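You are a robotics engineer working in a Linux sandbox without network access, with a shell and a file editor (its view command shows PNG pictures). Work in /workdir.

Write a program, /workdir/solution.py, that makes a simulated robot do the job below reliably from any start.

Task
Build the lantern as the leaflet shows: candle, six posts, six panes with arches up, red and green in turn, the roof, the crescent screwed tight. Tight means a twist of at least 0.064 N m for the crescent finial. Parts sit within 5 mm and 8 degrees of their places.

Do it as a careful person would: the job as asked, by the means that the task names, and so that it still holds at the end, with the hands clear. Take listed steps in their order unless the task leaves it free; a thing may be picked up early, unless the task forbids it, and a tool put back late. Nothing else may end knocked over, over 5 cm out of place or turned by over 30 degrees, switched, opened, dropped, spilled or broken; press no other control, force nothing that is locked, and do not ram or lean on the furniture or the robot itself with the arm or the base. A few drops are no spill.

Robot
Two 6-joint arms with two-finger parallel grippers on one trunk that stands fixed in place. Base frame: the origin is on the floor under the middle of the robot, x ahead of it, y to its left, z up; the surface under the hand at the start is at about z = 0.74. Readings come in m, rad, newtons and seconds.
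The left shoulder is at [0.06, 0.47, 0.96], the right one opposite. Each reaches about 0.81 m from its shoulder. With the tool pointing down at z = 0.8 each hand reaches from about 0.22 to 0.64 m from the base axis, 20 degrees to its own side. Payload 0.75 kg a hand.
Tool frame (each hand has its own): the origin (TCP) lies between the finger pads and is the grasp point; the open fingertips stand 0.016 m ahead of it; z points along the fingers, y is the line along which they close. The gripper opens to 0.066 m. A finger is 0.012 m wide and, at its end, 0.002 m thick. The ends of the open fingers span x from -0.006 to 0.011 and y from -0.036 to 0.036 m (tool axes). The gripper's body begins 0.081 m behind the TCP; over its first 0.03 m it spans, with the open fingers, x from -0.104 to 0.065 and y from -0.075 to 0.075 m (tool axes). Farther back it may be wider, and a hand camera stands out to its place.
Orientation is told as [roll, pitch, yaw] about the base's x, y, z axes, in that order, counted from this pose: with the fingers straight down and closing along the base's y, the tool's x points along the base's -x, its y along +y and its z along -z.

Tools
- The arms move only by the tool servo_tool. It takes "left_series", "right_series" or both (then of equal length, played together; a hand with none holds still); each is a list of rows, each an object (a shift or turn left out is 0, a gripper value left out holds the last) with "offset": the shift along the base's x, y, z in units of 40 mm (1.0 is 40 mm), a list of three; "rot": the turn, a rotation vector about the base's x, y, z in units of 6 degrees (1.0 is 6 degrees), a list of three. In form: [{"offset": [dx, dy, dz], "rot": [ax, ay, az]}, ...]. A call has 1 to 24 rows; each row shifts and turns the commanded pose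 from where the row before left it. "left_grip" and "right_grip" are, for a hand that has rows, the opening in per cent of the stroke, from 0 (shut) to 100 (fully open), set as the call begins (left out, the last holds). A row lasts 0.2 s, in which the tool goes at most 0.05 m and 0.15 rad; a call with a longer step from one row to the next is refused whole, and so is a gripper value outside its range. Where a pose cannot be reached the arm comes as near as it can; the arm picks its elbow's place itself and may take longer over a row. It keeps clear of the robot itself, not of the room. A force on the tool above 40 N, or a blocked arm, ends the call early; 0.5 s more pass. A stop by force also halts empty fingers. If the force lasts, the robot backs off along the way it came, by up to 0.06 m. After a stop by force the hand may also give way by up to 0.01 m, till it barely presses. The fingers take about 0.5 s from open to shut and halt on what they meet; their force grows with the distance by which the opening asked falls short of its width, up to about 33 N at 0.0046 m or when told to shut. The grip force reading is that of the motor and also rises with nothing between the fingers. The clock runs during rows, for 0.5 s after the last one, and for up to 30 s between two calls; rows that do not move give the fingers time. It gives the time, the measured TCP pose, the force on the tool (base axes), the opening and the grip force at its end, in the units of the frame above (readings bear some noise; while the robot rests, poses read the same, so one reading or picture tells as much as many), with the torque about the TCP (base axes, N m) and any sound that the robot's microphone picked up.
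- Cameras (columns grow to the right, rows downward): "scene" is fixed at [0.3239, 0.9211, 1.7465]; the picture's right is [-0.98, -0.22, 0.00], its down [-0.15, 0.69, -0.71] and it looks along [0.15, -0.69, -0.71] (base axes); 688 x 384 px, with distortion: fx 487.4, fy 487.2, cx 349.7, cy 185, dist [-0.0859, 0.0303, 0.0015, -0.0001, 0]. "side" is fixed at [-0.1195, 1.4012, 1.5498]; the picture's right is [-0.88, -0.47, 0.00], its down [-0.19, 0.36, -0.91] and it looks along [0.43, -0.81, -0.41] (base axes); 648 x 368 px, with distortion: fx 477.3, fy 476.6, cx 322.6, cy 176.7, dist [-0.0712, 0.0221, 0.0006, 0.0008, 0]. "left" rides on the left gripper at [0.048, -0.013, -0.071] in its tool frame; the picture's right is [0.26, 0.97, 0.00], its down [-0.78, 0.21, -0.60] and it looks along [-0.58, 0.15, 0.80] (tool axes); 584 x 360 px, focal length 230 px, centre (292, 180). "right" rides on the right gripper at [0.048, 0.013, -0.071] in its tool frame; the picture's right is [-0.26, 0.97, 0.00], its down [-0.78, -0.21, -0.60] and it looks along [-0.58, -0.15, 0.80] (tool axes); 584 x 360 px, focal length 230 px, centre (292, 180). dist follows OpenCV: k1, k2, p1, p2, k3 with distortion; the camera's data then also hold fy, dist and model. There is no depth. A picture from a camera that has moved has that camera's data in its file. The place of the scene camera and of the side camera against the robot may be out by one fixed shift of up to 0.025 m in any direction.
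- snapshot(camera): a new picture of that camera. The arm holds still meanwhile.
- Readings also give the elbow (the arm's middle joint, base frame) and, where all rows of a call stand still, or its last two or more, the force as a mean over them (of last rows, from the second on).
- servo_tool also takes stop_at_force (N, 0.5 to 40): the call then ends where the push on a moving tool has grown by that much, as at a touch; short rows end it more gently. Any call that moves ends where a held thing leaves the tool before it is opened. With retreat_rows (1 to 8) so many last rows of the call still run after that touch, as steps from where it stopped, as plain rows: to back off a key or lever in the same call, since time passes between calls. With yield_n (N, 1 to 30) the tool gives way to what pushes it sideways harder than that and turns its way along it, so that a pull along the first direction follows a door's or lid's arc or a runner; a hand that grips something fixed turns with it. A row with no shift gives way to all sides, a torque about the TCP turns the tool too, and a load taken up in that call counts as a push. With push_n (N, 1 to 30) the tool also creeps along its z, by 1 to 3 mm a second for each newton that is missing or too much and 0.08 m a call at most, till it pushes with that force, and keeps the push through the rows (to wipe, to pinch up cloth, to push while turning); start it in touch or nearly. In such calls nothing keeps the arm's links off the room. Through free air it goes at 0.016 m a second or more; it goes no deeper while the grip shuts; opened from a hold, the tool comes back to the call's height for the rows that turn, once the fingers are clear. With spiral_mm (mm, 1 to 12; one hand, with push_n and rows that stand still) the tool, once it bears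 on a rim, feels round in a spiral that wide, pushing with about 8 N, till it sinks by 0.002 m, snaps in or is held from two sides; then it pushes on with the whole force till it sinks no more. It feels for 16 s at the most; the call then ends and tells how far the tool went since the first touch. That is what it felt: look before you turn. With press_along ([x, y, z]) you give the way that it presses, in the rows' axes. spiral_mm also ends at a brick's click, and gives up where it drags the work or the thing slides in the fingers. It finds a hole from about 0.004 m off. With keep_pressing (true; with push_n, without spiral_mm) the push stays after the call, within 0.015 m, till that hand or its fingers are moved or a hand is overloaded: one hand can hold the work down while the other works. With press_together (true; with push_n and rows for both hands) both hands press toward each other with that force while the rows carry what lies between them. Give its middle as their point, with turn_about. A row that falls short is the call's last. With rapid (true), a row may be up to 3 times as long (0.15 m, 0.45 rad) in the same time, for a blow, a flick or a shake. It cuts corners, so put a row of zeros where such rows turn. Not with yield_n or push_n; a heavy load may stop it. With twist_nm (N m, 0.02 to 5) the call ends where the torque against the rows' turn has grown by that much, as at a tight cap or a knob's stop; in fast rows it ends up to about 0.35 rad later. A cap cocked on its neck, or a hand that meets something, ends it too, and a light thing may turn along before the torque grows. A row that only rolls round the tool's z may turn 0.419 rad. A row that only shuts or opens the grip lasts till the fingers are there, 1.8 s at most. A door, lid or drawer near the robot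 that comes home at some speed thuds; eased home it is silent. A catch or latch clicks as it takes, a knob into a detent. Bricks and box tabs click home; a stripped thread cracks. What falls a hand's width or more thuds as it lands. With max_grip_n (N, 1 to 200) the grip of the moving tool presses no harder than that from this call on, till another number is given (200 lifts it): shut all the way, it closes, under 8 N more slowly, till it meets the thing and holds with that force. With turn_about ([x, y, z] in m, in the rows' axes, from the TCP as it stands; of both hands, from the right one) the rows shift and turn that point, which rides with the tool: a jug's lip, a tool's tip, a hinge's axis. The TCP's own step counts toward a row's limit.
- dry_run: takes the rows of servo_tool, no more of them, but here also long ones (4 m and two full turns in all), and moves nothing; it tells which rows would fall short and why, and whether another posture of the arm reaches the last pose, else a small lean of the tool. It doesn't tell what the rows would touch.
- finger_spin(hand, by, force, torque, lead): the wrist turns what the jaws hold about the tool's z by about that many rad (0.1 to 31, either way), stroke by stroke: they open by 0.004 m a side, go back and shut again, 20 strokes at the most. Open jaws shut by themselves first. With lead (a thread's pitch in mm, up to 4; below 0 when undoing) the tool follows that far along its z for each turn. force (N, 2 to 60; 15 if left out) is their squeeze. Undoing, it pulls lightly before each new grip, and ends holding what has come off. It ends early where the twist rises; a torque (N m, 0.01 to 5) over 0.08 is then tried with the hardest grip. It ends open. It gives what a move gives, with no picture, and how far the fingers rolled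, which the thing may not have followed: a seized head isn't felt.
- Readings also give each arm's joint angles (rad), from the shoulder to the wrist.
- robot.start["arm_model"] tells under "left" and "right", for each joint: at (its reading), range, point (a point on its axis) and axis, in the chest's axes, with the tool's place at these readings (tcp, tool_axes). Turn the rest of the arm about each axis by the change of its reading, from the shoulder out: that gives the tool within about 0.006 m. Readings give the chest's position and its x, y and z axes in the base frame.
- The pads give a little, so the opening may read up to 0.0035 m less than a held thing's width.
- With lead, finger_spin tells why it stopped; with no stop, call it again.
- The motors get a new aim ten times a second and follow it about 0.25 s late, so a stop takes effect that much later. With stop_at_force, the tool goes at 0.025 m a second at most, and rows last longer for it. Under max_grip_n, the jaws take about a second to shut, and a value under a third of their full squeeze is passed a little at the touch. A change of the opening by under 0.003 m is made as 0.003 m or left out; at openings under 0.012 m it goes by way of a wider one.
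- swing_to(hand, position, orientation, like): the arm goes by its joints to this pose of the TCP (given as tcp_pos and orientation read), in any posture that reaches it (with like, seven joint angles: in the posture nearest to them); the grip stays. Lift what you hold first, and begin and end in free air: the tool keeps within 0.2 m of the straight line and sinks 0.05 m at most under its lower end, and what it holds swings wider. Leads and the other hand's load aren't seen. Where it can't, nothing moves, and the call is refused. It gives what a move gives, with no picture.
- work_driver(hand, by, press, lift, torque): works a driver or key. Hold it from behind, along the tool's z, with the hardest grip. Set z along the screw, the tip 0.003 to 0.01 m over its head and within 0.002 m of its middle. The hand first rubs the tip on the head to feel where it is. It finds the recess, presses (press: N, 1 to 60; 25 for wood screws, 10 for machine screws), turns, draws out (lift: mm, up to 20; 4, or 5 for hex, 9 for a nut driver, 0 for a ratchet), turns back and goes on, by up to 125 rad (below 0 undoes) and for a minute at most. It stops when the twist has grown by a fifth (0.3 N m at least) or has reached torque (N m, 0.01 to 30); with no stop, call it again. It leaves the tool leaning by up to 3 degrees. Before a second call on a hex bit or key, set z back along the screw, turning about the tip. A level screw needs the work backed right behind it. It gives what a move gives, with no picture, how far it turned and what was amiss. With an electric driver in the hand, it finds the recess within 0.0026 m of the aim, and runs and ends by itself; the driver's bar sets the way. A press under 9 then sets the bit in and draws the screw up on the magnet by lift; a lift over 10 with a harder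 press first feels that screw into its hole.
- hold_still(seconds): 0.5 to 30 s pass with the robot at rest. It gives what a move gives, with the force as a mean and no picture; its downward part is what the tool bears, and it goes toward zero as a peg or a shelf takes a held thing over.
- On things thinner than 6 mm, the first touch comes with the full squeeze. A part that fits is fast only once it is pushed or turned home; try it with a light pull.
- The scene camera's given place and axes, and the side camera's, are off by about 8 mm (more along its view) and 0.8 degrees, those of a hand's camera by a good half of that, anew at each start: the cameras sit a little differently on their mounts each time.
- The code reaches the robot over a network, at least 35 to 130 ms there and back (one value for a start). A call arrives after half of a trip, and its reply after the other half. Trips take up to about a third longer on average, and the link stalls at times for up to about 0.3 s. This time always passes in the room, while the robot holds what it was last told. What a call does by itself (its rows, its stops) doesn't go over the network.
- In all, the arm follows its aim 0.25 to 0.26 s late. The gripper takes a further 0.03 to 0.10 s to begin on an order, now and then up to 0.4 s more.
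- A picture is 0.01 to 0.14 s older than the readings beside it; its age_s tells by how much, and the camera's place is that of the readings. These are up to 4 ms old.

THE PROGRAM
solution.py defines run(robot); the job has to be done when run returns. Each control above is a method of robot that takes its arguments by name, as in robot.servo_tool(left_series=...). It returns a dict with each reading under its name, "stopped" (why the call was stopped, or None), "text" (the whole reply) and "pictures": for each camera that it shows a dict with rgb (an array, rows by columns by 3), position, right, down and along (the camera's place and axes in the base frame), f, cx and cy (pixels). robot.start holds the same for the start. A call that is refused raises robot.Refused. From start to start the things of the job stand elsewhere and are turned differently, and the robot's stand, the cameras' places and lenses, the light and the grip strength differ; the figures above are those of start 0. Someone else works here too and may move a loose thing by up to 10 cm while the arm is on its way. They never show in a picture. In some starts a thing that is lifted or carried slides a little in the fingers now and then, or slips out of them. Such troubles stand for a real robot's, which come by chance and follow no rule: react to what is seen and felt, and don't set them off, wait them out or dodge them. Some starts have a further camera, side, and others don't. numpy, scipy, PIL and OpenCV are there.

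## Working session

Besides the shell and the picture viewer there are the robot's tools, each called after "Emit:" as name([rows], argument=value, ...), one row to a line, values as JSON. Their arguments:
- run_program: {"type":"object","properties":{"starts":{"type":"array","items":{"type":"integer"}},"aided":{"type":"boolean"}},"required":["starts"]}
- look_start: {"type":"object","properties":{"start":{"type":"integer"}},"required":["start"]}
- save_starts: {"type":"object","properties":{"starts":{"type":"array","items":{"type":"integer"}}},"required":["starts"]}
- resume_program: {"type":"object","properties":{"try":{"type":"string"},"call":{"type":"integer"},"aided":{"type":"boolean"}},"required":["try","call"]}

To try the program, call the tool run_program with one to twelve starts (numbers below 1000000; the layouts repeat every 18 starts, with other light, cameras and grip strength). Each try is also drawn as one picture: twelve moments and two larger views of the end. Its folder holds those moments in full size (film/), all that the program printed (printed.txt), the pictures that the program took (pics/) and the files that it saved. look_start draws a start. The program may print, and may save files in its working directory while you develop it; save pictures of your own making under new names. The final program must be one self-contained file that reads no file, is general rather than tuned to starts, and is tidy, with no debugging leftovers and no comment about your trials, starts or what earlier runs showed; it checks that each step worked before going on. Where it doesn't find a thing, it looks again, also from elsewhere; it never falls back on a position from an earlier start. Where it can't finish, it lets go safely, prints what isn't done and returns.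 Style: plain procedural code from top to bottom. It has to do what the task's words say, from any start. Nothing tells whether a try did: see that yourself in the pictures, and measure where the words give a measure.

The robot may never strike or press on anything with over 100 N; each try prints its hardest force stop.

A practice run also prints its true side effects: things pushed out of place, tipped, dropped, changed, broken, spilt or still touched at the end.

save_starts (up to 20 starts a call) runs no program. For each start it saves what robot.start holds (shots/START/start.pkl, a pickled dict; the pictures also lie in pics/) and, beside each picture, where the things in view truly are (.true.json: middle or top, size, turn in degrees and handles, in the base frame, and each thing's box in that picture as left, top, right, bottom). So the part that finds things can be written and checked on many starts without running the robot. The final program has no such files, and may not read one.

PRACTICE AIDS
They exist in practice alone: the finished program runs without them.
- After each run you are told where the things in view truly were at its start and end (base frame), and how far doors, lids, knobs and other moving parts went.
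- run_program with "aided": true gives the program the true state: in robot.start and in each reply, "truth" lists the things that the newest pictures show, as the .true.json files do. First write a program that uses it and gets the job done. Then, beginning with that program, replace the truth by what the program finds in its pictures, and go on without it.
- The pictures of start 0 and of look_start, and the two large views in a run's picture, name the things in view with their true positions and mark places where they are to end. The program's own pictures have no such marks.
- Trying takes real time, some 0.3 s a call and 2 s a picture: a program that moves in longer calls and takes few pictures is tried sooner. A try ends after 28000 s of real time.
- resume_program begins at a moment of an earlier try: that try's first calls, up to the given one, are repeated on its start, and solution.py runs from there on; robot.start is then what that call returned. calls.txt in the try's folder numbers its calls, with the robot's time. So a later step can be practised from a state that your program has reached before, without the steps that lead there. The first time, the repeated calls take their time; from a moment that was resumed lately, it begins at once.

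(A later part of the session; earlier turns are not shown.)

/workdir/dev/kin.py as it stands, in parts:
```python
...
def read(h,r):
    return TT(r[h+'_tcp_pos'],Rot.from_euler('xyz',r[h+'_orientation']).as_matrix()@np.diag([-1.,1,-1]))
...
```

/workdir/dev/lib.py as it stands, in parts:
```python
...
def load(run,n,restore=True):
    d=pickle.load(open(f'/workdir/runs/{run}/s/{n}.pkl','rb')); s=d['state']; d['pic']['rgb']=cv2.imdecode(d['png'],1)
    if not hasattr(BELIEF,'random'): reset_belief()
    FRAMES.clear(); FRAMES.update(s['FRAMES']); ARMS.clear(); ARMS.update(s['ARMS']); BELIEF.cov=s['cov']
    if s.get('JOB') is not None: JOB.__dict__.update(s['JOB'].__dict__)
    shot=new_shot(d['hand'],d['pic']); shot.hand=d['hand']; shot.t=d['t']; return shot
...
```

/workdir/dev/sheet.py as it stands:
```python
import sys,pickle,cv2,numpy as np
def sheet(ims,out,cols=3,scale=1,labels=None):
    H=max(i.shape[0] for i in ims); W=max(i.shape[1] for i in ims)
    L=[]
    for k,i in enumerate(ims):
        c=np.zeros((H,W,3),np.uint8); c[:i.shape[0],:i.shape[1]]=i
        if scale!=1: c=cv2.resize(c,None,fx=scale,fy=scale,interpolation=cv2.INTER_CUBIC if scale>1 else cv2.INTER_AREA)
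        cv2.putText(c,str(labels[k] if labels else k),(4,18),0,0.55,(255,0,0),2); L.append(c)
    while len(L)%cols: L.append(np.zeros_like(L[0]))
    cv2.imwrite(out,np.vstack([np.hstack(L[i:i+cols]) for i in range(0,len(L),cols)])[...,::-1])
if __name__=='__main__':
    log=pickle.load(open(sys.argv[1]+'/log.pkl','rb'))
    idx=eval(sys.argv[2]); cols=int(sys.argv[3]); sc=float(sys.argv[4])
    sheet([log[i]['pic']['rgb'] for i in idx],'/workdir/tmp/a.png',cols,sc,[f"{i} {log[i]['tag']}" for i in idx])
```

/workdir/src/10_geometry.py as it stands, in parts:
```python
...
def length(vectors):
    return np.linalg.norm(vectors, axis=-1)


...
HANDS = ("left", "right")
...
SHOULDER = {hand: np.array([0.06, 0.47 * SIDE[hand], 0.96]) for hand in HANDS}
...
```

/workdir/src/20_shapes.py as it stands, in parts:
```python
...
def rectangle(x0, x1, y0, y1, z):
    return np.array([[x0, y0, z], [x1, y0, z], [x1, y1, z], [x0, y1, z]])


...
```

```bash
cd /workdir; cat src/50_motion.py src/55_paths.py
```

```text
# ---------------------------------------------------------------- moving the arms

LINK = SimpleNamespace()
FULL_OPENING = 0.066
ROW_SHIFT, ROW_TURN = 0.04, np.radians(6)  # the units of a row
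PLAY = np.array([0.002, 0.017, 0.005, 0.0025, 0.003, 0.003])  # how far a joint's command leads it, for friction
SAG = np.array([0, -0.018, 0, 0, 0, 0])  # and for the arm's weight
LEAST_STEP = np.array([0.0005, 0.001, 0.001, 0.002, 0.001, 0.002])  # a joint is not asked for less


def take_readings(reply):
    LINK.reply = reply
    for hand, arm in ARMS.items():
        axes = Rotation.from_euler("xyz", reply[hand + "_orientation"]).as_matrix() @ np.diag([-1.0, 1, -1])
        note_joints(hand, arm_joints(hand, pose(reply[hand + "_tcp_pos"], axes)))
        arm.opening = reply[hand + "_gripper_width"]


def connect(robot):
    LINK.robot = robot
    reset_belief()
    take_readings(robot.start)
    for hand, arm in ARMS.items():
        arm.sag, arm.aim = SAG.copy(), arm.joints + SAG


def joints_for(hand, tool):
    """The readings at which the tool truly has this pose."""
    frame = FRAMES[hand]
    return arm_joints(hand, inverse(FRAMES[frame.parent].local) @ tool @ inverse(frame.local)) - ARMS[hand].offsets


def tool_at(hand, joints):
    frame = FRAMES[hand]
    return FRAMES[frame.parent].local @ arm_chain(hand, joints + ARMS[hand].offsets)[0] @ frame.local


def rows_to(hand, aim):
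    """The rows that take an arm's command to new joint angles."""
    arm = ARMS[hand]
    before, after, arm.aim = arm_chain(hand, arm.aim)[0], arm_chain(hand, aim)[0], aim
    offset, rotation = after[:3, 3] - before[:3, 3], turn_vector(after[:3, :3] @ before[:3, :3].T)
    count = 1 + int(max(length(offset) / 0.049, length(rotation) / 0.148))
    return count * [{"offset": (offset / count / ROW_SHIFT).tolist(), "rot": (rotation / count / ROW_TURN).tolist()}]


def servo(hand, rows, opening=None, **options):
    """Plays rows; returns why the arm stopped early, or None."""
    if opening is not None:
        options[hand + "_grip"] = 100 * opening / FULL_OPENING
    for first in range(0, len(rows), 24):
        take_readings(LINK.robot.servo_tool(**{hand + "_series": rows[first:first + 24]}, **options))
        if LINK.reply["stopped"]:
            ARMS[hand].aim = ARMS[hand].joints + ARMS[hand].sag
            return LINK.reply["stopped"]
    return None


def follow(hand, path, free=True, **options):
    """Goes through joint readings, one to a row, with each joint's command leading it by its friction.

    In free air, how far the joints end behind their commands is kept for the next move.
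    """
    arm = ARMS[hand]
    start, reached, way, rows = arm.joints, arm.joints, np.zeros(6), []
    for joints in path:
        moves = np.abs(joints - reached) > LEAST_STEP
        way, reached = np.where(moves, np.sign(joints - reached), way), np.where(moves, joints, reached)
        rows += rows_to(hand, np.where(way == 0, arm.aim, reached + arm.sag + way * PLAY))
    stopped = servo(hand, rows + [{}], **options)
    if free and not stopped:
        arm.sag = arm.sag + np.abs(way) * (reached - arm.joints) * (0.8 if np.abs(arm.joints - start).max() > 0.2 else 0.5)
    return stopped


def straight_path(hand, start, goal, speed):
    """Joint readings, a row apart, on the straight line between two tool poses."""
    step = to_step(inverse(start) @ goal)
    count = 1 + int(max(length(step[:3]) / (0.2 * speed), length(step[3:]) / min(0.13, 1.5 * speed)))
    return [joints_for(hand, start @ from_step(step * part)) for part in np.arange(1, count + 1) / count]


def joint_path(hand, start, goal, speed, row_turn=0.135):
    """Joint readings, a row apart, with all joints turning evenly."""
    parts = np.linspace(0, 1, 9)
    tools = [arm_chain(hand, start + part * (goal - start))[0] for part in parts]
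    steps = np.array([to_step(inverse(before) @ after) for before, after in zip(tools, tools[1:])])
    rows = np.r_[0, np.cumsum(np.maximum(length(steps[:, :3]) / (0.2 * speed), length(steps[:, 3:]) / row_turn))]
    count = 1 + int(rows[-1])
    return [start + part * (goal - start) for part in np.interp(np.arange(1, count + 1) / count * rows[-1], rows, parts)]


def move_straight(hand, goal, speed=0.06, **options):
    return follow(hand, straight_path(hand, where(hand), goal, speed), **options)


def line_up(hand, goal, tip, tolerance, tries=6):
    """Nudges waist and wrist till a point that rides with the tool is plumb with its place at the goal."""
    arm = ARMS[hand]
    for attempt in range(tries + 1):
        here = apply(where(hand), tip)
        miss = (apply(goal, tip) - here)[:2]
        if length(miss) < tolerance or attempt == tries:
            return length(miss)
        _, points, axes = arm_chain(hand, arm.joints + arm.offsets)
        effects = np.cross(axes, here - points)[[0, 4], :2]
        steps = np.linalg.lstsq(effects.T, miss, rcond=0.1)[0]
        steps[np.abs(steps) * length(effects) < tolerance / 2] = 0
        follow(hand, [arm.joints + np.array([steps[0], 0, 0, 0, steps[1], 0])])


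def set_grip(hand, opening, **options):
    return servo(hand, [{}], opening, **options)


def take_shot(hand):
    loosen(hand, PICTURE_NOISE)
    return new_shot(hand, LINK.robot.snapshot(camera=hand)["pictures"][hand])


# ---------------------------------------------------------------- room to move

LOWEST_JOINTS = np.array([-2.9, -1.7, 0.42, -2.8, 0.25, -2.95])
HIGHEST_JOINTS = np.array([2.9, 1.15, 2.7, 2.8, 2.1, 2.95])
ROOMY = 0.03  # a gap larger than this counts as this


def within_reach(joints):
    return (joints >= LOWEST_JOINTS).all() and (joints <= HIGHEST_JOINTS).all()


def depth_gap(shape, frame, points):
    """About how near some points come to a shape's solids; below zero inside them."""
    local = apply(inverse(frame), points)
    local = local[length(local - shape.centre) < shape.radius + ROOMY]
    if not len(local):
        return ROOMY
    planes = shape.planes.transpose(1, 0, 2)
    return float((planes[..., :3] @ local.T.astype(np.float32) + planes[..., 3:]).max(0).min())


def surroundings(hand, ignore=()):
    """All that a hand and its load could run into: the things and the other arm."""
    other = OTHER[hand]
    parts = [(shape_of(name), where(name)) for name in things() if name not in ignore and not rides_on(name, hand)]
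    parts += arm_parts(other, ARMS[other].joints, ARMS[other].opening)
    return pack(parts)


def pack(parts):
    return SimpleNamespace(parts=parts, cloud=np.vstack([apply(frame, shape.cloud) for shape, frame in parts]),
                           centres=np.array([apply(frame, shape.centre) for shape, frame in parts]),
                           radii=np.array([shape.radius for shape, _ in parts]), floor=where("mat")[2, 3])


def rides_on(name, ancestor):
    parent = FRAMES[name].parent
    return parent is not None and (parent == ancestor or rides_on(parent, ancestor))


def load_of(hand):
    """What a hand holds: shapes with their poses in the tool's frame."""
    return [(shape_of(name), relate(name, hand)[0]) for name in things() if rides_on(name, hand)]


def gap(parts, room):
    """The least gap between some shapes and the room round them."""
    least = ROOMY
    for shape, frame in parts:
        vertices = apply(frame, shape.vertices)
        least = min(least, vertices[:, 2].min() - room.floor)
        near = np.flatnonzero(length(room.centres - apply(frame, shape.centre)) < room.radii + shape.radius + ROOMY)
        if len(near):
            least = min(least, depth_gap(shape, frame, room.cloud), *(depth_gap(*room.parts[index], vertices) for index in near))
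    return least


def arm_gap(hand, joints, opening, room, load=()):
    parts = arm_parts(hand, joints, opening)
    return gap(parts[:3] + [(shape, parts[0][1] @ local) for shape, local in load], room)


def raised(hand, joints, height):
    """The readings with the tool lifted to a height, drawn in as far as the arm's reach demands."""
    tool = tool_at(hand, joints)
    if tool[2, 3] >= height:
        return joints
    tool[2, 3] = height
    return np.clip(joints_for(hand, tool), LOWEST_JOINTS, HIGHEST_JOINTS)


def plan_path(hand, start, goal, opening, room, load, speed, margin=0.012):
    """The lowest path between two postures that keeps the margin, or as much as its ends do; else None."""
    def gap_at(joints):
        return arm_gap(hand, joints, opening, room, load)

    ends = [(tool_at(hand, joints)[:3, 3], gap_at(joints)) for joints in (start, goal)]

    def clear(joints):
        place = tool_at(hand, joints)[:3, 3]
        return gap_at(joints) >= min(margin, *(room_there - 0.001 + 0.1 * length(place - end) for end, room_there in ends))

    lower = min(place[2] for place, _ in ends)
    for height in lower + np.array([0, 0.03, 0.06, 0.09, 0.12, 0.15, 0.19, 0.24, 0.3]):
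        stops = [start, raised(hand, start, height), raised(hand, goal, height), goal]
        legs = [leg for leg in zip(stops, stops[1:]) if leg[0] is not leg[1]]
        probes = [joints for leg in legs for joints in joint_path(hand, *leg, 0.06, 0.06)]
        if all(clear(probes[index]) for first in range(5) for index in range(first, len(probes), 5)):
            return [joints for leg in legs for joints in joint_path(hand, *leg, speed)]
    return None
```

```bash
cd /workdir; cat dev/hooks.py dev/exh.py dev/e3.py dev/tail.py dev/build.py dev/lib.py
```

```text
# ======== development hooks
import pickle as _pk, time as _tm, json as _js, glob as _gl, os as _os, traceback as _tb
np.set_printoptions(precision=2,suppress=True,linewidth=200)
_LOG=open('log.txt','a'); _N=[0]; _CALL=[0]; _T0=_tm.time()
def log(*a): print(f"[{LINK.reply['time_s']:6.1f} c{_CALL[0]}]",*a,file=_LOG,flush=True)
def _state(): return dict(FRAMES=FRAMES,ARMS=ARMS,cov=BELIEF.cov,JOB=globals().get('JOB'))
def _restore(s):
    FRAMES.clear(); FRAMES.update(s['FRAMES']); ARMS.clear(); ARMS.update(s['ARMS']); BELIEF.cov=s['cov']
    if s.get('JOB') is not None: JOB.__dict__.update(s['JOB'].__dict__)
_new_shot=new_shot
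def new_shot(hand,picture):
    s=_new_shot(hand,picture); _N[0]+=1; s.n=_N[0]; _os.makedirs('s',exist_ok=True)
    st=_state(); st['cov']=st['cov'].astype(np.float64)
    _pk.dump(dict(hand=hand,pic={k:v for k,v in picture.items() if k!='rgb'},png=cv2.imencode('.png',picture['rgb'])[1],state=st,t=LINK.reply['time_s'],call=_CALL[0]),open(f's/{s.n}.pkl','wb'))
    return s
class _Rb:
    def __init__(s,rb): s._rb=rb; s.start=rb.start; s.Refused=rb.Refused; s.truth=rb.start.get('truth')
    def __getattr__(s,k):
        f=getattr(s._rb,k)
        def g(**a):
            r=f(**a); _CALL[0]+=1
            if r.get('truth'): s.truth=r['truth']
            if r.get('stopped'): log('STOPPED',k,r['stopped'])
            snd=[l for l in str(r.get('text')).split('\n') if 'sound' in l.lower() or 'heard' in l.lower()]
            if snd: log('SOUND',snd)
            return r
        return g
def mm(v): return (np.asarray(v)*1e3).round(2)
def checkpoint(tag): _pk.dump(dict(_state(),call=_CALL[0],n=_N[0]),open(f'cp_{tag}.pkl','wb')); log('CHECKPOINT',tag,'call',_CALL[0])
def resume(robot,path):
    LINK.robot=_Rb(robot); reset_belief(); s=_pk.load(open(path,'rb')); _restore(s); _CALL[0]=s['call']; take_readings(robot.start)
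def start_no(): return int(_os.getcwd().split('start')[-1].split('_')[0])
KIND={'lantern base':'base','battery candle':'candle','brass post':'post','red pane':'red pane','green pane':'green pane','lantern roof':'roof','crescent finial':'crescent'}
def truth_list(s):
    L=[]
    for f in _gl.glob(f'/workdir/shots/{s%18}/pics/*.true.json'):
        for t in _js.load(open(f))['things']:
            if t['name'] in KIND and not any(length(np.array(t['centre'])-u['centre'])<.004 for u in L): L.append(t)
    return L
def from_truth(L,sig=1.):
    M=inverse(FRAMES['mat'].local); G=lambda n:[t for t in L if t['name'].endswith(n)]
    for n,k in (('base','base'),('roof','roof'),('candle','candle')):
        t=G(n)[0]; add_frame(k,'mat',M@shift(*t['centre'][:2],.752)@spin(Z,np.radians(t['yaw'])),spread((.001*sig,.001*sig,.0001),(.001,.001,.01*sig)),k)
    for n,k,PL in (('post','post rack',POST_PLACES),('pane','pane rack',PANE_PLACES)):
        c=np.mean([t['centre'] for t in G(n)],0); yaw=np.radians(np.median([t['yaw'] for t in G(n)])+90)
        T=shift(c[0],c[1],.752)@spin(Z,wrap(yaw,np.pi)); add_frame(k,'mat',M@T,spread((.002*sig,.002*sig,.0001),(.001,.001,.01*sig)),k)
        for i,p in enumerate(PL):
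            t=min(G(n),key=lambda t:length((T@p)[:2,3]-t['centre'][:2]))
            add_frame(f'{n} {i}',k,p,spread((.0005,.0005,.0002),(.025,.01 if n=='pane' else .025,.02)),KIND[t['name']])
    t=G('finial')[0]; c=np.array(t['centre'])
    if t['tilt']<20: add_frame('crescent','mat',M@shift(c[0],c[1],.752)@spin(Z,np.radians(t['yaw'])),spread((.002,.002,.0001),(.002,.002,.03)),'crescent')
    else:
        add_frame('crescent','mat',M@pose(c)@spin(Z,np.radians(t['yaw']))@spin(X,np.radians(t['tilt']))@shift(z=-.0285),spread(.002,.03),'crescent')

_run=None
def guarded(f):
    def g(robot):
        try: f(robot)
        except Exception: log(_tb.format_exc()); raise
    return g
def tool_axes(az,tilt,roll=0): return turn(Z*az)@turn(-Y*tilt)@np.diag([-1.,1,-1])@turn(Z*roll)
def az_of(h,p): return heading(np.asarray(p)-SHOULDER[h])
def goto(h,T,speed=.2,**k): return follow(h,joint_path(h,ARMS[h].joints,joints_for(h,T),speed),**k)
def view_at(h,p,dist,tilt,roll=0,daz=0,ang=.3):
    R=tool_axes(az_of(h,p)+daz,tilt,roll); d=R@unit(np.array([-np.sin(ang),.06*SIDE[h],np.cos(ang)]))
    return pose(np.asarray(p)-dist*d-R@camera_mount(h)[:3,3],R)
def look(h,names=None,q=.55):
    shot=take_shot(h); out={}
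    for n in names or sorted(things(),key=lambda n:-shape_of(n).radius):
        f=fit_thing(shot,n)
        if f is None: continue
        ok=f.quality>q and f.surprise<6 and len(f.trust)>20
        if ok: accept(shot,n,f)
        out[n]=f"{'' if ok else 'X'}{f.quality:.2f}/{len(f.trust)}/{f.surprise:.1f}"
    log('shot',shot.n,h,' '.join(f'{k}:{v}' for k,v in out.items())); return shot
def calib(h):
    c=where('base')[:3,3]; 
    for d,t,r in ((.28,.4,0),(.22,.7,0),(.22,.5,1.3),(.26,.3,2.6),(.2,.6,-1.3)):
        goto(h,view_at(h,c,d,t+.1*(h=='right'),r*SIDE[h])); look(h,['base']); 
    log(h,mm(ARMS[h].offsets))
def park(h): goto(h,pose((.3,.36*SIDE[h],1.03),tool_axes(-.4*SIDE[h],.2)))
def err(h,T): W=where(h); return np.r_[mm(W[:3,3]-T[:3,3]),mm(turn_vector(W[:3,:3]@T[:3,:3].T))]
def trav(h,T,opening=None,speed=.18):
    t=_tm.process_time(); q=joints_for(h,T); o=max(ARMS[h].opening,opening or 0)
    if not within_reach(q): log('UNREACHABLE',h,q)
    P=plan_path(h,ARMS[h].joints,q,o,surroundings(h),load_of(h),speed)
    if P is None: log('NO PATH',h); P=joint_path(h,ARMS[h].joints,q,speed)
    log('trav',h,len(P),'rows cpu',round(_tm.process_time()-t,2)); return follow(h,P,**({} if opening is None else dict(opening=opening)))
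def best_grasp(h,Tos,point,yaws,tilts,opening,ignore=()):
    room=surroundings(h,ignore); best=None
    for yaw in yaws:
        for tilt in tilts:
            G=pose(point,tool_axes(yaw,tilt))@shift(-.003,0,0); c=abs(tilt)
            for To in Tos:
                q=joints_for(h,To@G); q2=joints_for(h,shift(z=.035)@To@G)
                if not(within_reach(q) and within_reach(q2)): c=1e9; break
                c+=.05*abs(q[5])+.1*abs(q[3])+(best is not None and c>best[0] or 100*max(0,.004-arm_gap(h,q,opening,room))*10)
            if best is None or c<best[0]: best=(c,G,yaw,tilt)
    log('grasp',h,np.array([best[0],best[2],best[3]])); return best[1]
def pick(h,n,G,opening,force=None,lift=.035):
    trav(h,shift(z=.05)@where(n)@G,opening); look(h); move_straight(h,shift(z=.015)@where(n)@G); look(h)
    move_straight(h,where(n)@G); line_up(h,where(n)@G,np.zeros(3),.0007); log('at grasp',err(h,where(n)@G))
    set_grip(h,0,max_grip_n=force or 200); log('gripped',n,mm(ARMS[h].opening),LINK.reply[h+'_grasp_force'],err(h,where(n)@G)); attach(n,h); loosen(n,spread(.001,.02))
    if lift: move_straight(h,shift(z=lift)@where(h)); look(h); log('in hand',n,mm(to_step(G@FRAMES[n].local)),mm(ARMS[h].opening))
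def rel(n,goal): return mm(to_step(inverse(goal)@relate(n,'base')[0]))
def place(h,n,goal,rim,opening,off=(0,0),over=.003):
    T=lambda z:where('base')@shift(*off,z)@goal@inverse(FRAMES[n].local); o=OTHER[h]
    trav(h,T(rim+.02)); loosen(n,spread(.0005,.01)); look(h); look(o); move_straight(h,T(rim+.004)); look(h); look(o)
    line_up(h,T(rim+.004),FRAMES[n].local[:3,3],.0004); log('hover',n,rel(n,goal))
    for z in (rim-.004,-over):
        d=T(z)[2,3]-where(h)[2,3]; follow(h,straight_path(h,where(h),shift(z=d)@where(h),.04),free=False); log(' pushed',mm(z),rel(n,goal),LINK.reply[h+'_ft_force'],mm(ARMS[h].opening))
    loosen(n,spread(.002,.02)); loosen('base',spread((.001,.001,0),(0,0,.01))); look(o); log(' seen',rel(n,goal))
    set_grip(h,opening); attach(n,'base'); loosen(n,spread(.002,.02)); move_straight(h,shift(z=.04)@where(h)); look(o); look(h); log(' left',rel(n,goal),mm(FRAMES['base'].local[:3,3]))
def run(robot):
    connect(_Rb(robot)); from_truth(truth_list(start_no()))
    park('right'); calib('left'); look('left',['left']); park('left'); calib('right'); look('right',['right']); checkpoint('a')
    Y12=np.arange(12)*np.pi/6; h='left'
    trav('right',view_at('right',where('base')[:3,3]+.03*Z,.25,.9))
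    c=where('candle'); goal=shift(z=BASE_FLOOR)@spin(Z,heading(relate('candle','base')[0][:,0]))
    G=best_grasp(h,[c,where('base')@goal],(0,0,.035),Y12,(0,.2,.4,.6),.055); pick(h,'candle',G,.055); place(h,'candle',goal,.006,.055,over=.001); checkpoint('b')
    B=where('base'); new=shift(.35-B[0,3],0-B[1,3])@B; k=min(range(6),key=lambda k:(B@slot_pose(k))[0,3]-.5*(B@slot_pose(k))[1,3])
    G=slot_pose(k)@best_grasp(h,[B@slot_pose(k),new@slot_pose(k)],(0,0,.018),(0,np.pi),(-.4,-.2,0,.2,.4),.025,['base'])
    trav('right',view_at('right',new[:3,3]+.03*Z,.25,.9)); pick(h,'base',G,.025,lift=0)
    move_straight(h,new@G,.05,free=False); log('dragged',err(h,new@G),LINK.reply[h+'_ft_force']); loosen('base',spread(.003,.05)); look('right'); log(mm(to_step(G@FRAMES['base'].local)))
    set_grip(h,.025); attach('base','mat'); loosen('base',spread(.003,.05)); move_straight(h,shift(z=.08)@where(h)); look('right'); look(h); log('base',mm(to_step(inverse(new)@where('base')))); checkpoint('c')
    order=sorted(range(6),key=lambda k:(where('base')@socket_pose(k))[1,3]); posts=sorted([n for n in things() if FRAMES[n].kind=='post'],key=lambda n:where(n)[1,3])
    for n,k,off in zip(posts,order,((0,0),(0,0),(.001,0),(0,.001),(-.002,0),(0,-.002))):
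        goal=socket_pose(k); goal=goal@spin(Z,heading(relate(n,'base')[0][:,0])-k*np.pi/3-.6)
        G=best_grasp(h,[where(n),where('base')@goal],(0,0,POST_LENGTH-.008),Y12,(0,.15,.3),.03); pick(h,n,G,.03); place(h,n,goal,.02,.025,off)
    checkpoint('d')
run=guarded(run)
import sys,glob
s=''.join(open(f).read() for f in sorted(glob.glob('/workdir/src/[0-9]*.py'))).rstrip()+'\n'
for f in sys.argv[1:]: s+='\n\n'+open('/workdir/dev/'+f+'.py').read()
compile(s,'solution.py','exec'); open('/workdir/solution.py','w').write(s)
"""development: load the source parts as one namespace"""
import glob,pickle,time,sys,os
for _f in sorted(glob.glob('/workdir/src/[0-9]*.py')): exec(compile(open(_f).read(),_f,'exec'))
np.set_printoptions(precision=4,suppress=True,linewidth=200)
sys.path.insert(0,'/workdir/dev')
from sheet import sheet
def rd(h,r): return pose(r[h+'_tcp_pos'],Rotation.from_euler('xyz',r[h+'_orientation']).as_matrix()@np.diag([-1.,1,-1]))
def campose(p):
    u,_,vt=np.linalg.svd(np.array([p['right'],p['down'],p['along']]).T); return pose(p['position'],u@vt)
def drawfit(shot,fits,n=450,box=None):
    E=[(f.edges,f.trust) if hasattr(f,'edges') else (f,np.ones(len(f.pixels))) for f in fits if f is not None]
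    u=np.vstack([e.pixels for e,_ in E]+[np.zeros((0,2))])
    if box is None: box=np.r_[np.maximum(u.min(0)-8,0),np.minimum(u.max(0)+8,shot.size)] if len(u) else np.r_[0,0,shot.size]
    b=np.array(box).astype(int); im=shot.rgb[b[1]:b[3],b[0]:b[2]]; s=n/max(im.shape[:2]); im=cv2.resize(im,None,fx=s,fy=s,interpolation=cv2.INTER_CUBIC)
    for e,tr in E:
        for a,v,t in zip(e.pixels,e.normals,tr):
            c=(a-b[:2]+.5)*s-.5; d=np.array([-v[1],v[0]])*min(3,s*.7)
            cv2.line(im,tuple(((c-d)*16).astype(int)),tuple(((c+d)*16).astype(int)),(255,0,255) if t>.4 else (0,255,255),1,cv2.LINE_AA,4)
    return im
def square(im,n=450):
    k=n/max(im.shape[:2]); return cv2.resize(im,None,fx=k,fy=k,interpolation=cv2.INTER_AREA if k<1 else cv2.INTER_CUBIC)
def load(run,n,restore=True):
    d=pickle.load(open(f'/workdir/runs/{run}/s/{n}.pkl','rb')); s=d['state']; d['pic']['rgb']=cv2.imdecode(d['png'],1)
    if not hasattr(BELIEF,'random'): reset_belief()
    FRAMES.clear(); FRAMES.update(s['FRAMES']); ARMS.clear(); ARMS.update(s['ARMS']); BELIEF.cov=s['cov']
    if s.get('JOB') is not None: JOB.__dict__.update(s['JOB'].__dict__)
    shot=new_shot(d['hand'],d['pic']); shot.hand=d['hand']; shot.t=d['t']; return shot
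def wire(shot,shape,T,im,s=1,col=(0,255,0)):
    for _,e in shape.solids:
        lo,up=np.split(e,2)
        for a,b in zip(np.vstack([lo,lo,up]),np.vstack([up,np.roll(lo,1,0),np.roll(up,1,0)])):
            P=apply(T,np.linspace(a,b,30)); P=P[P[:,2]>.012]
            if len(P)>1: cv2.polylines(im,[(((project(shot,P)+.5)*s-.5)*16).astype(np.int32)],0,col,1,cv2.LINE_AA,4)
    return im
```

```bash
cd /workdir; cat runs/010_start3/log.txt | cut -c1-260 | tail -90; ls runs; ls runs/010_start3
```

```text
[ 150.4 c119] shot 45 right pane rack:0.79/76/0.6 base:0.73/442/0.7 roof:0.82/224/0.4 post rack:0.74/189/1.1 pane 3:0.67/56/0.6 pane 5:0.93/30/1.2 post 0:0.84/35/0.8 post 3:0.83/53/0.4 post 4:0.92/36/0.5 candle:0.76/70/0.5 crescent:0.79/136/0.7
[ 150.4 c119]  seen [ 0.45  1.25 -0.63 -4.12 -0.27 -6.46]
[ 153.8 c122] shot 46 right pane rack:0.80/76/0.5 base:0.74/439/0.8 roof:0.82/225/0.3 post rack:0.74/189/1.0 pane 3:0.61/58/0.8 pane 5:0.93/31/1.2 post 0:0.88/53/1.1 post 3:0.82/53/0.4 post 4:0.93/36/0.4 candle:0.76/72/0.6 crescent:0.78/136/0.7
[ 153.8 c123] shot 47 left pane rack:X0.48/80/4.7 base:0.71/485/1.8 roof:0.78/114/2.6 pane 1:0.63/142/1.7 pane 2:0.64/87/1.3 pane 4:0.63/142/0.9 pane 5:0.64/61/1.2 post 0:X0.50/60/1.4 candle:X0.20/94/1.8 crescent:0.67/109/2.0
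[ 153.8 c123]  left [  0.32   2.98  -0.28 -13.44  -0.3   -7.47] [-78.16   7.96   0.37]
[ 153.8 c123] grasp left [0.34 5.76 0.3 ]
[ 153.8 c123] trav left 8 rows cpu 0.02
[ 157.0 c125] shot 48 left pane rack:0.60/26/0.5 base:0.70/486/2.1 roof:0.72/329/1.5 post rack:0.67/66/1.3 post 3:0.79/29/0.2 post 4:0.75/60/1.4 post 5:0.77/55/1.6 candle:X0.30/85/2.7 crescent:0.71/72/1.0
[ 158.9 c127] shot 49 left base:0.67/399/0.9 roof:0.75/254/1.7 post rack:0.65/79/1.6 post 4:0.69/60/1.4 post 5:0.77/60/1.8 candle:X0.22/61/0.3
[ 163.3 c131] at grasp [-0.34  0.38 -1.15  4.47 -0.03  3.36]
[ 164.8 c132] gripped post 4 10.4 33.0 [ 0.15  0.67 -1.26  3.08 -0.36  1.04]
[ 166.2 c134] shot 50 left pane rack:X0.59/15/1.6 base:0.69/460/1.6 roof:0.78/137/0.9 post rack:0.68/78/1.5 pane 4:X0.52/13/0.4 post 3:0.71/22/0.3 post 4:0.75/64/2.1 post 5:0.79/60/2.0 candle:X0.25/86/1.1 crescent:0.64/50/0.5
[ 166.2 c134] in hand post 4 [  1.12  -2.32   1.03 -19.15  11.97  -0.88] 10.4
[ 166.2 c134] trav left 8 rows cpu 0.02
[ 168.9 c136] shot 51 left pane rack:X0.43/81/3.2 base:0.70/148/1.4 roof:0.78/29/0.9 pane 3:X0.41/56/0.8 pane 4:0.61/24/1.1 post 3:0.78/60/1.8 post 4:0.76/64/1.7 crescent:0.74/125/1.5
[ 168.9 c137] shot 52 right pane rack:0.79/76/1.2 base:0.74/442/1.4 roof:0.80/226/0.4 post rack:0.73/192/1.1 pane 3:0.59/58/0.3 pane 4:X0.38/36/0.1 pane 5:0.93/34/1.6 post 0:0.86/53/0.3 post 3:0.82/53/0.3 candle:0.74/73/0.4 crescent:0.78/136/0.6
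[ 170.4 c139] shot 53 left pane rack:X0.47/72/3.3 base:0.69/146/1.1 roof:0.79/23/0.7 pane 3:X0.36/39/0.4 pane 4:X0.67/12/0.5 post 3:0.78/60/1.5 post 4:0.82/56/0.8 crescent:0.74/124/1.5
[ 170.4 c140] shot 54 right pane rack:0.79/75/0.6 base:0.74/439/1.2 roof:0.81/225/0.3 post rack:0.73/191/1.0 pane 3:0.60/58/0.1 pane 4:X0.30/36/0.8 pane 5:0.93/31/1.2 post 0:0.86/53/0.4 post 3:0.82/53/0.3 candle:0.73/73/0.4 crescent:0.78/136/0.6
[ 177.0 c146] hover post 4 [ 0.72 -0.8  20.89  8.81  9.99 -2.21]
[ 178.0 c147]  pushed 16.0 [ 1.89 -1.01 16.98  8.64  7.8  -1.84] [-10.7, 14.1, -1.0] 10.4
[ 179.4 c148]  pushed -3.0 [ 5.78 -2.66  1.55  4.81 -2.63 -0.94] [0.7, -0.6, 4.0] 10.7
[ 179.4 c149] shot 55 right pane rack:0.79/75/1.0 base:0.73/432/1.2 roof:0.81/225/0.7 post rack:0.72/192/1.0 pane 3:0.62/58/0.2 pane 4:X0.37/36/0.5 pane 5:0.94/30/0.8 post 0:0.86/53/0.4 post 3:0.69/53/0.2 post 4:X0.93/18/2.6 candle:0.72/72/0.6 crescent:0.79/13
[ 179.4 c149]  seen [ 5.82 -2.16  1.54  4.82 -2.7  -0.67]
[ 182.8 c152] shot 56 right pane rack:0.79/75/0.5 base:0.74/428/0.7 roof:0.82/225/0.5 post rack:0.74/191/0.9 pane 3:0.63/58/0.6 pane 4:X0.40/36/0.6 pane 5:0.94/30/0.8 post 0:0.86/53/0.3 post 3:0.71/53/1.2 post 4:0.93/25/2.3 candle:0.75/72/0.4 crescent:0.79/136
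[ 182.8 c153] shot 57 left pane rack:X0.46/116/5.6 base:0.66/102/2.8 roof:X0.72/12/2.2 pane 0:X0.35/16/0.5 pane 3:X0.37/80/1.5 pane 4:0.62/23/2.0 pane 5:X0.39/64/1.6 post 3:0.75/60/1.3 post 4:0.78/60/1.3 crescent:0.74/126/2.5
[ 182.8 c153]  left [ 0.73 -0.25 -1.11 -5.05 -4.31 -2.05] [-78.11   7.95   0.22]
[ 182.8 c153] grasp left [0.02 5.76 0.  ]
[ 182.8 c153] trav left 8 rows cpu 0.02
[ 185.8 c155] shot 58 left base:0.72/237/0.6 roof:0.71/285/1.4 post rack:0.74/188/2.6 post 1:0.84/52/2.5 post 2:0.77/60/1.0 post 5:0.82/60/0.3
[ 187.7 c157] shot 59 left base:0.74/92/0.4 roof:0.74/285/0.5 post rack:0.64/167/1.9 post 1:0.79/60/2.0 post 2:0.79/60/0.9 post 5:0.86/41/0.6
[ 189.2 c158] at grasp [-0.51  0.35  0.49 -0.08 -2.55  3.97]
[ 190.2 c159] gripped post 1 10.7 33.5 [-0.62  0.34  0.19 -3.08  0.32  3.94]
[ 191.6 c161] shot 60 left base:0.74/201/0.5 roof:0.70/110/0.5 post rack:0.68/159/1.4 post 1:0.80/62/2.4 post 2:0.78/60/1.1 post 5:0.80/60/0.7
[ 191.6 c161] in hand post 1 [ 1.17 -1.15 -2.18 -7.57  9.37 -3.87] 10.7
[ 191.6 c161] trav left 6 rows cpu 0.02
[ 193.9 c163] shot 61 left pane rack:X0.68/19/2.1 base:0.74/418/2.7 roof:0.75/269/2.7 post rack:X0.51/39/0.8 pane 5:X0.52/84/0.4 post 1:X0.40/61/0.5 post 3:0.69/45/1.8 candle:X0.18/37/0.2
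[ 193.9 c164] shot 62 right pane rack:0.79/75/0.7 base:0.74/439/1.4 roof:0.81/225/1.0 post rack:0.74/182/0.9 pane 3:0.60/58/0.4 pane 4:X0.43/35/0.9 pane 5:0.93/30/1.1 post 0:0.88/53/0.6 post 1:0.87/57/2.1 post 3:0.69/53/1.0 post 4:0.93/25/0.5 candle:0.76/73/0.
[ 195.7 c166] shot 63 left pane rack:X0.72/19/1.2 base:0.72/418/0.9 roof:0.74/229/1.9 post rack:X0.47/34/1.0 pane 5:0.60/65/0.6 post 1:X0.28/66/1.2 post 3:0.76/37/0.9 candle:X0.17/34/0.3
[ 195.7 c167] shot 64 right pane rack:0.81/75/0.4 base:0.74/428/0.9 roof:0.82/225/0.4 post rack:0.75/178/1.1 pane 3:0.65/58/0.1 pane 4:X0.39/36/0.7 pane 5:0.94/30/0.9 post 0:0.87/53/0.5 post 1:0.84/57/0.6 post 3:0.70/53/0.5 post 4:0.93/25/0.3 candle:0.75/73/0.
[ 197.2 c168] hover post 1 [ 0.76  0.86 22.53 -2.58 10.27  4.1 ]
[ 198.3 c169]  pushed 16.0 [ 1.91  0.73 16.42 -3.32  4.99  4.07] [0.4, -1.2, 3.9] 10.7
[ 199.7 c170]  pushed -3.0 [ 1.81 -0.53 -3.03 -7.93  7.55  3.98] [0.5, -1.0, 7.5] 10.7
[ 199.7 c171] shot 65 right pane rack:0.79/75/0.3 base:0.74/422/0.7 roof:0.81/224/0.4 post rack:0.75/178/0.9 pane 3:0.63/58/0.2 pane 4:X0.39/35/0.8 pane 5:0.94/30/0.9 post 0:0.86/53/0.3 post 1:0.90/38/1.2 post 3:0.71/53/0.9 post 4:0.93/25/0.5 candle:0.76/74/0.
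[ 199.7 c171]  seen [  0.02   0.63  -3.06 -15.89  21.24   4.67]
[ 203.0 c174] shot 66 right pane rack:0.79/75/0.3 base:0.73/424/0.9 roof:0.82/225/0.4 post rack:0.76/178/0.7 pane 3:0.63/58/0.4 pane 4:X0.37/35/0.8 pane 5:0.94/30/0.6 post 0:0.87/53/0.3 post 1:0.93/53/1.4 post 3:0.72/53/0.8 post 4:0.93/25/0.3 candle:0.76/73/0.
[ 203.0 c175] shot 67 left pane rack:0.59/75/3.0 base:0.71/457/2.3 roof:0.74/253/3.9 post rack:X0.49/35/1.4 pane 2:0.65/90/1.3 pane 4:0.62/142/2.9 pane 5:0.65/133/1.3 post 1:X0.32/58/1.5 post 3:0.71/60/1.5 candle:X0.22/49/0.3 crescent:0.69/57/0.8
[ 203.0 c175]  left [ -0.54   1.92  -0.64 -20.65  -1.41   4.29] [-77.97   7.9    0.27]
[ 203.0 c175] grasp left [0.01 5.76 0.  ]
[ 203.0 c175] trav left 8 rows cpu 0.02
[ 206.0 c177] shot 68 left base:0.71/208/0.9 roof:0.71/300/0.9 post rack:0.71/157/3.0 post 5:0.78/56/2.9
[ 207.9 c179] shot 69 left base:0.75/83/0.5 roof:0.70/287/0.9 post rack:0.70/157/2.1 post 5:0.76/60/2.4
[ 209.3 c180] at grasp [ 0.47 -0.13  0.9  -1.89  0.22  3.73]
[ 210.3 c181] gripped post 5 10.7 33.5 [ 0.26 -0.03  0.5   0.88  0.97  3.76]
[ 211.7 c183] shot 70 left base:0.73/156/0.9 roof:0.70/97/0.6 post rack:0.70/157/2.4 post 5:0.68/63/2.1 candle:X0.46/12/0.1
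[ 211.7 c183] in hand post 5 [ 0.7  -0.84 -2.16 -7.97  6.5  -3.39] 10.7
[ 211.7 c183] trav left 8 rows cpu 0.03
[ 214.3 c185] shot 71 left base:0.65/380/1.3 roof:0.71/320/2.3 post 0:0.70/55/2.6 post 3:0.74/24/0.5 post 5:0.62/62/1.3 candle:X0.26/81/0.6
[ 214.3 c186] shot 72 right pane rack:0.79/75/0.3 base:0.74/423/1.1 roof:0.80/161/0.3 post rack:0.75/178/1.4 pane 3:0.64/58/0.2 pane 4:X0.38/35/0.8 pane 5:0.93/30/1.0 post 0:0.84/53/0.3 post 1:0.93/53/0.7 post 3:0.71/53/0.8 post 4:0.93/25/0.2 post 5:0.86/48/2.
[ 216.1 c188] shot 73 left base:0.64/354/0.9 roof:0.73/280/2.1 post 0:0.75/41/1.5 post 3:X0.64/18/0.1 post 5:0.59/64/1.4 candle:X0.22/83/1.8
[ 216.1 c189] shot 74 right pane rack:0.80/75/0.3 base:0.74/422/1.1 roof:0.81/163/0.3 post rack:0.76/178/1.1 pane 3:0.64/58/0.2 pane 4:X0.41/36/0.0 pane 5:0.94/30/0.9 post 0:0.85/53/0.3 post 1:0.93/53/0.5 post 3:0.70/53/0.8 post 4:0.93/25/0.1 post 5:0.81/46/0.
[ 222.6 c195] hover post 5 [-0.66  0.18 14.37  2.13 -1.03 -4.66]
[ 223.6 c196]  pushed 16.0 [-1.8   0.6  13.98  2.33  3.46 -4.72] [3.4, -6.6, 2.4] 10.7
[ 225.1 c197]  pushed -3.0 [-2.75  1.86  0.13  5.91  1.73 -4.67] [4.5, -5.7, 7.7] 10.7
[ 225.1 c198] shot 75 right pane rack:0.79/75/0.4 base:0.73/424/1.1 roof:0.80/163/0.5 post rack:0.75/179/0.9 pane 3:0.62/58/0.3 pane 4:X0.32/35/0.2 pane 5:0.94/30/0.9 post 0:0.85/53/0.3 post 1:0.93/53/0.9 post 3:0.72/53/1.0 post 4:0.93/25/0.3 post 5:0.76/34/1.
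[ 225.1 c198]  seen [ -0.49   2.22   0.18   0.64 -21.86  -6.25]
[ 228.4 c201] shot 76 right pane rack:0.80/75/0.5 base:0.73/424/0.7 roof:0.80/160/0.3 post rack:0.76/178/0.7 pane 3:0.63/58/0.3 pane 4:X0.35/35/0.7 pane 5:0.94/30/0.7 post 0:0.85/53/0.3 post 1:0.93/53/0.4 post 3:0.73/53/0.7 post 4:0.93/25/0.3 post 5:0.85/48/1.
[ 228.4 c202] shot 77 left base:0.63/385/1.6 roof:0.70/338/3.1 post 0:0.73/54/1.4 post 3:X0.78/14/0.3 post 5:0.64/60/0.9 candle:X0.22/83/0.8
[ 228.4 c202]  left [-0.22 -0.02 -1.13 -4.59  1.93 -6.06] [-77.92   7.92   0.22]
[ 228.4 c202] grasp left [0.02 5.76 0.  ]
[ 228.4 c202] trav left 8 rows cpu 0.02
[ 231.4 c204] shot 78 left base:0.73/107/0.4 roof:0.73/385/0.7 post rack:0.76/193/1.9 post 2:0.80/60/2.7
[ 233.2 c206] shot 79 left base:X0.87/12/0.6 roof:0.72/352/0.6 post rack:0.70/168/1.8 post 2:0.78/60/2.0
[ 234.7 c207] at grasp [-0.49 -0.1  -0.68  1.38 -0.08 -7.4 ]
[ 235.7 c208] gripped post 2 10.7 33.4 [-0.49 -0.   -1.18  2.38  1.66 -7.4 ]
[ 237.1 c210] shot 80 left base:0.72/96/0.8 roof:0.72/73/0.7 post rack:0.76/170/1.2 post 2:0.78/62/2.8
[ 237.1 c210] in hand post 2 [  2.25  -1.74  -0.56 -12.78  -1.61   7.89] 10.7
[ 237.1 c210] trav left 7 rows cpu 0.02
[ 239.5 c212] shot 81 left base:0.68/324/1.5 roof:0.68/407/1.7 post rack:0.78/30/0.5 post 0:X0.63/20/0.3 post 1:X0.38/60/1.5 post 2:X0.45/63/0.7 post 4:0.83/49/0.7 candle:X0.24/15/0.6
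[ 239.5 c213] shot 82 right pane rack:0.79/75/0.4 base:0.72/415/0.9 roof:0.82/163/0.3 post rack:0.75/180/1.0 pane 3:0.63/58/0.2 pane 4:X0.40/35/0.8 pane 5:0.94/30/0.9 post 0:0.83/53/0.3 post 1:0.93/53/0.4 post 2:0.87/55/2.5 post 3:0.72/53/0.8 post 4:0.93/25/0.
[ 241.3 c215] shot 83 left base:0.69/313/1.6 roof:0.67/382/2.0 post rack:0.70/28/0.4 post 0:X0.66/13/0.2 post 1:X0.40/60/0.9 post 2:X0.41/62/1.2 post 4:0.77/44/1.2 candle:X0.08/14/0.1
[ 241.3 c216] shot 84 right pane rack:0.79/75/0.4 base:0.74/414/1.1 roof:0.81/163/0.4 post rack:0.75/180/0.9 pane 3:0.66/58/0.4 pane 4:X0.37/35/0.7 pane 5:0.94/30/0.8 post 0:0.67/53/0.5 post 1:0.93/53/0.3 post 2:0.89/30/1.0 post 3:0.72/53/0.5 post 4:0.93/25/0.
[ 245.9 c220] hover post 2 [-1.4  -1.46 23.53  5.97  4.1  -8.28]
[ 246.9 c221]  pushed 16.0 [ 1.65 -2.01 17.35  2.9  -3.32 -8.26] [1.5, -0.5, 5.6] 10.7
[ 248.3 c222]  pushed -3.0 [ 4.84 -1.92  1.96  2.27 -8.64 -8.3 ] [4.1, -4.9, 13.8] 10.7
[ 248.3 c223] shot 85 right pane rack:0.79/75/0.5 base:0.74/414/0.9 roof:0.80/163/0.8 post rack:0.75/180/0.7 pane 3:0.60/58/0.1 pane 4:X0.37/35/0.7 pane 5:0.94/30/0.6 post 0:0.70/53/0.6 post 1:0.93/53/0.7 post 2:X0.92/18/1.8 post 3:0.75/53/1.1 post 4:0.93/25/0
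[ 248.3 c223]  seen [ 4.81 -1.64  1.95  2.24 -8.69 -8.3 ]
[ 252.1 c226] shot 86 right pane rack:0.80/75/0.4 base:0.73/414/1.3 roof:0.80/164/0.6 post rack:0.75/180/0.7 pane 3:0.62/58/0.2 pane 4:X0.28/35/0.7 pane 5:0.94/30/0.7 post 0:0.65/53/0.4 post 1:0.92/53/0.3 post 2:0.93/27/1.5 post 3:0.73/53/0.5 post 4:0.93/25/0.
[ 252.1 c227] shot 87 left pane rack:0.65/51/2.2 base:0.67/414/2.4 roof:0.69/411/2.1 post rack:X0.82/15/0.4 pane 2:0.58/58/1.3 pane 5:0.65/134/1.5 post 0:0.73/23/0.2 post 1:X0.40/60/1.0 post 2:X0.45/48/0.8 post 4:0.78/60/0.7 candle:X0.15/46/0.4
[ 252.1 c227]  left [ 1.42 -2.34 -0.7   0.77 -9.66 -8.49] [-77.8    7.95   0.21]
[ 252.1 c227] CHECKPOINT d call 227
002_start0
003_start7
004_start3
004_start7
004_start9
005_start10
005_start5
006_start5
007_start3
008_start3
009_start3
009_start4
009_start5
010_start3
calls.txt
cp_a.pkl
cp_b.pkl
cp_c.pkl
cp_d.pkl
film
film.png
log.txt
pics
printed.txt
s
solution.py
```

View /workdir/runs/010_start3/film.png

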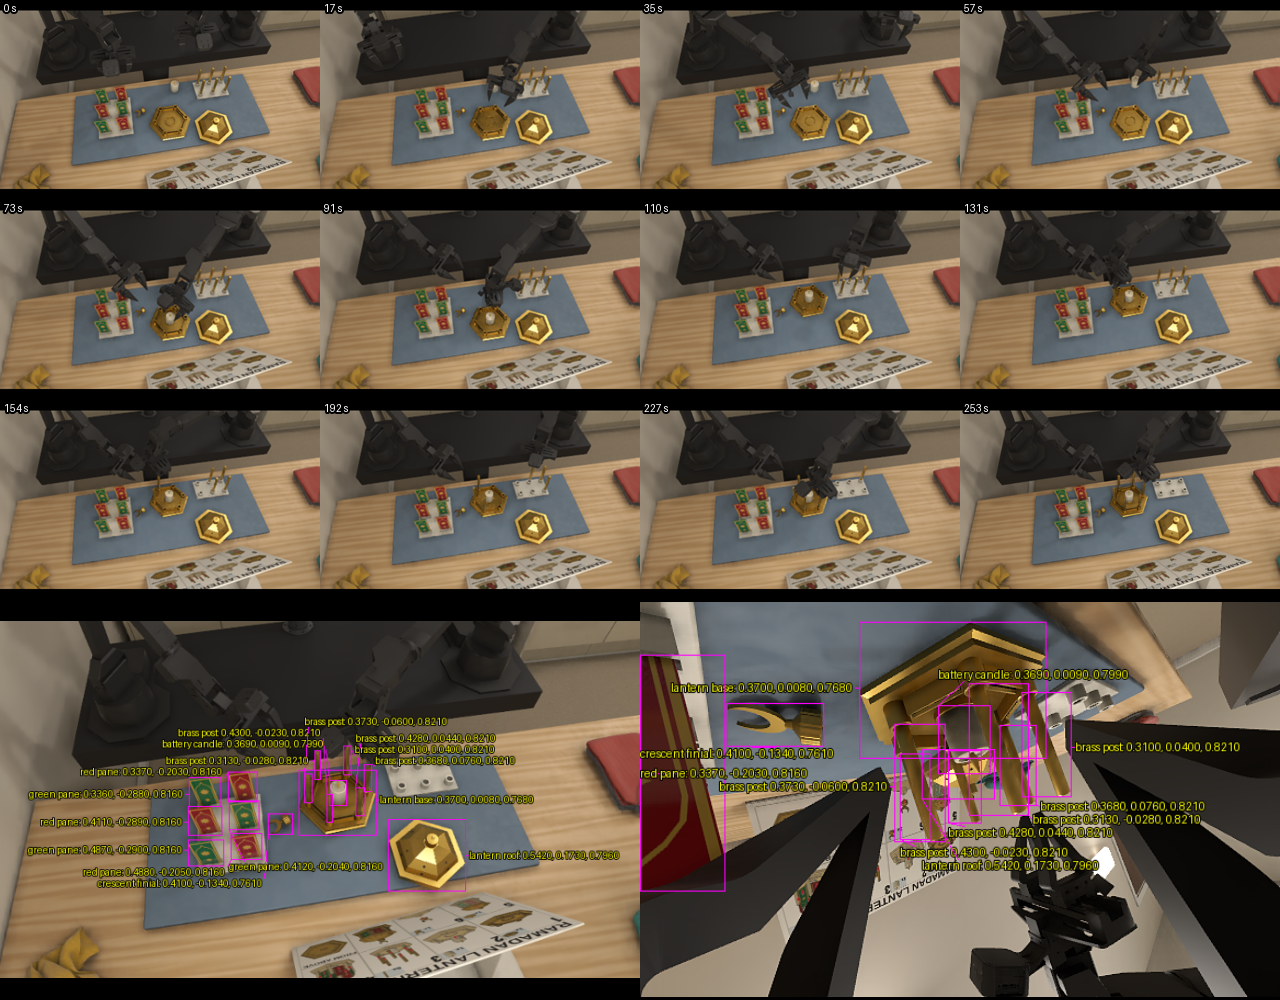

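```bash
cd /workdir; cat > dev/t17.py <<'E'
exec(open('/workdir/dev/lib.py').read())
import json
KIND={'lantern base':'base','battery candle':'candle','brass post':'post','red pane':'red pane','green pane':'green pane','lantern roof':'roof','crescent finial':'crescent'}
def truth_list(s):
    L=[]
    for f in glob.glob(f'/workdir/shots/{s%18}/pics/*.true.json'):
        for t in json.load(open(f))['things']:
            if t['name'] in KIND and not any(length(np.array(t['centre'])-u['centre'])<.004 for u in L): L.append(t)
    return L
ims=[]
for s in range(18):
    L=truth_list(s); G=lambda n:np.array([t['centre'][:2] for t in L if t['name'].endswith(n)])
    im=np.full((250,420,3),255,np.uint8); P=lambda p:(int(230-p[1]*400),int(300-p[0]*400))
    for h in HANDS:
        for r in (.55,.59): cv2.circle(im,P(SHOULDER[h]),int(r*400),(200,200,200),1)
    e=G('post')[:,0].min()-.055; cv2.line(im,P((e,.6)),P((e,-.6)),(0,0,255),1)
    for n,r,c in (('base',.094,(200,150,0)),('roof',.0845,(150,100,0)),('candle',.019,(0,0,0)),('finial',.028,(255,0,255))): cv2.circle(im,P(G(n)[0]),int(r*400),c,1)
    for n,a,b in (('post',.05,.08),('pane',.095,.075)):
        c=G(n).mean(0); cv2.rectangle(im,P(c-(a,b)),P(c+(a,b)),(0,150,0),1)
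    f=[t for t in L if t['name'].endswith('finial')][0]; a=np.radians(f['yaw']); cv2.line(im,P(G('finial')[0]),P(G('finial')[0]+.028*np.array([np.sin(a),-np.cos(a)])),(255,0,255),1)
    b=G('base')[0]; cv2.putText(im,f"{s} L{length(b-SHOULDER['left'][:2]):.2f} R{length(b-SHOULDER['right'][:2]):.2f}",(3,14),0,.5,(0,0,0),1); ims.append(im[:225])
cv2.imwrite('/tmp/lay.png',np.vstack([np.hstack(ims[i:i+3]) for i in range(0,18,3)])[...,::-1])
s=pickle.load(open('runs/010_start3/cp_d.pkl','rb'))
for h in HANDS: print(h,s['ARMS'][h].joints,s['ARMS'][h].aim,s['ARMS'][h].offsets)
print(s['FRAMES']['base'].local)
E
python3 dev/t17.py; tail -5 runs/010_start3/calls.txt | cut -c1-300; cat runs/010_start3/printed.txt | tail -30 | cut -c1-400
```

```text
left [-0.9242  0.6011  1.2022  0.0221  1.3479  0.2129] [-0.9292  0.5542  1.1916  0.0284  1.3546  0.208 ] [ 0.0023  0.0029 -0.0043 -0.001   0.0117  0.0157]
right [ 1.0449  0.1408  2.48   -3.0674  0.3904 -3.0538] [ 1.0168  0.1452  2.4866 -3.2044  0.4079 -3.1382] [ 0.0074 -0.012   0.0076  0.0016 -0.024   0.0256]
[[ 0.0401  0.9992 -0.0032 -0.0778]
 [-0.9992  0.0401 -0.0016  0.008 ]
 [-0.0014  0.0032  1.      0.0002]
 [ 0.      0.      0.      1.    ]]
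223 248.4 s snapshot
224 250.5 s servo_tool
225 252.1 s servo_tool
226 252.2 s snapshot
227 252.6 s snapshot
```

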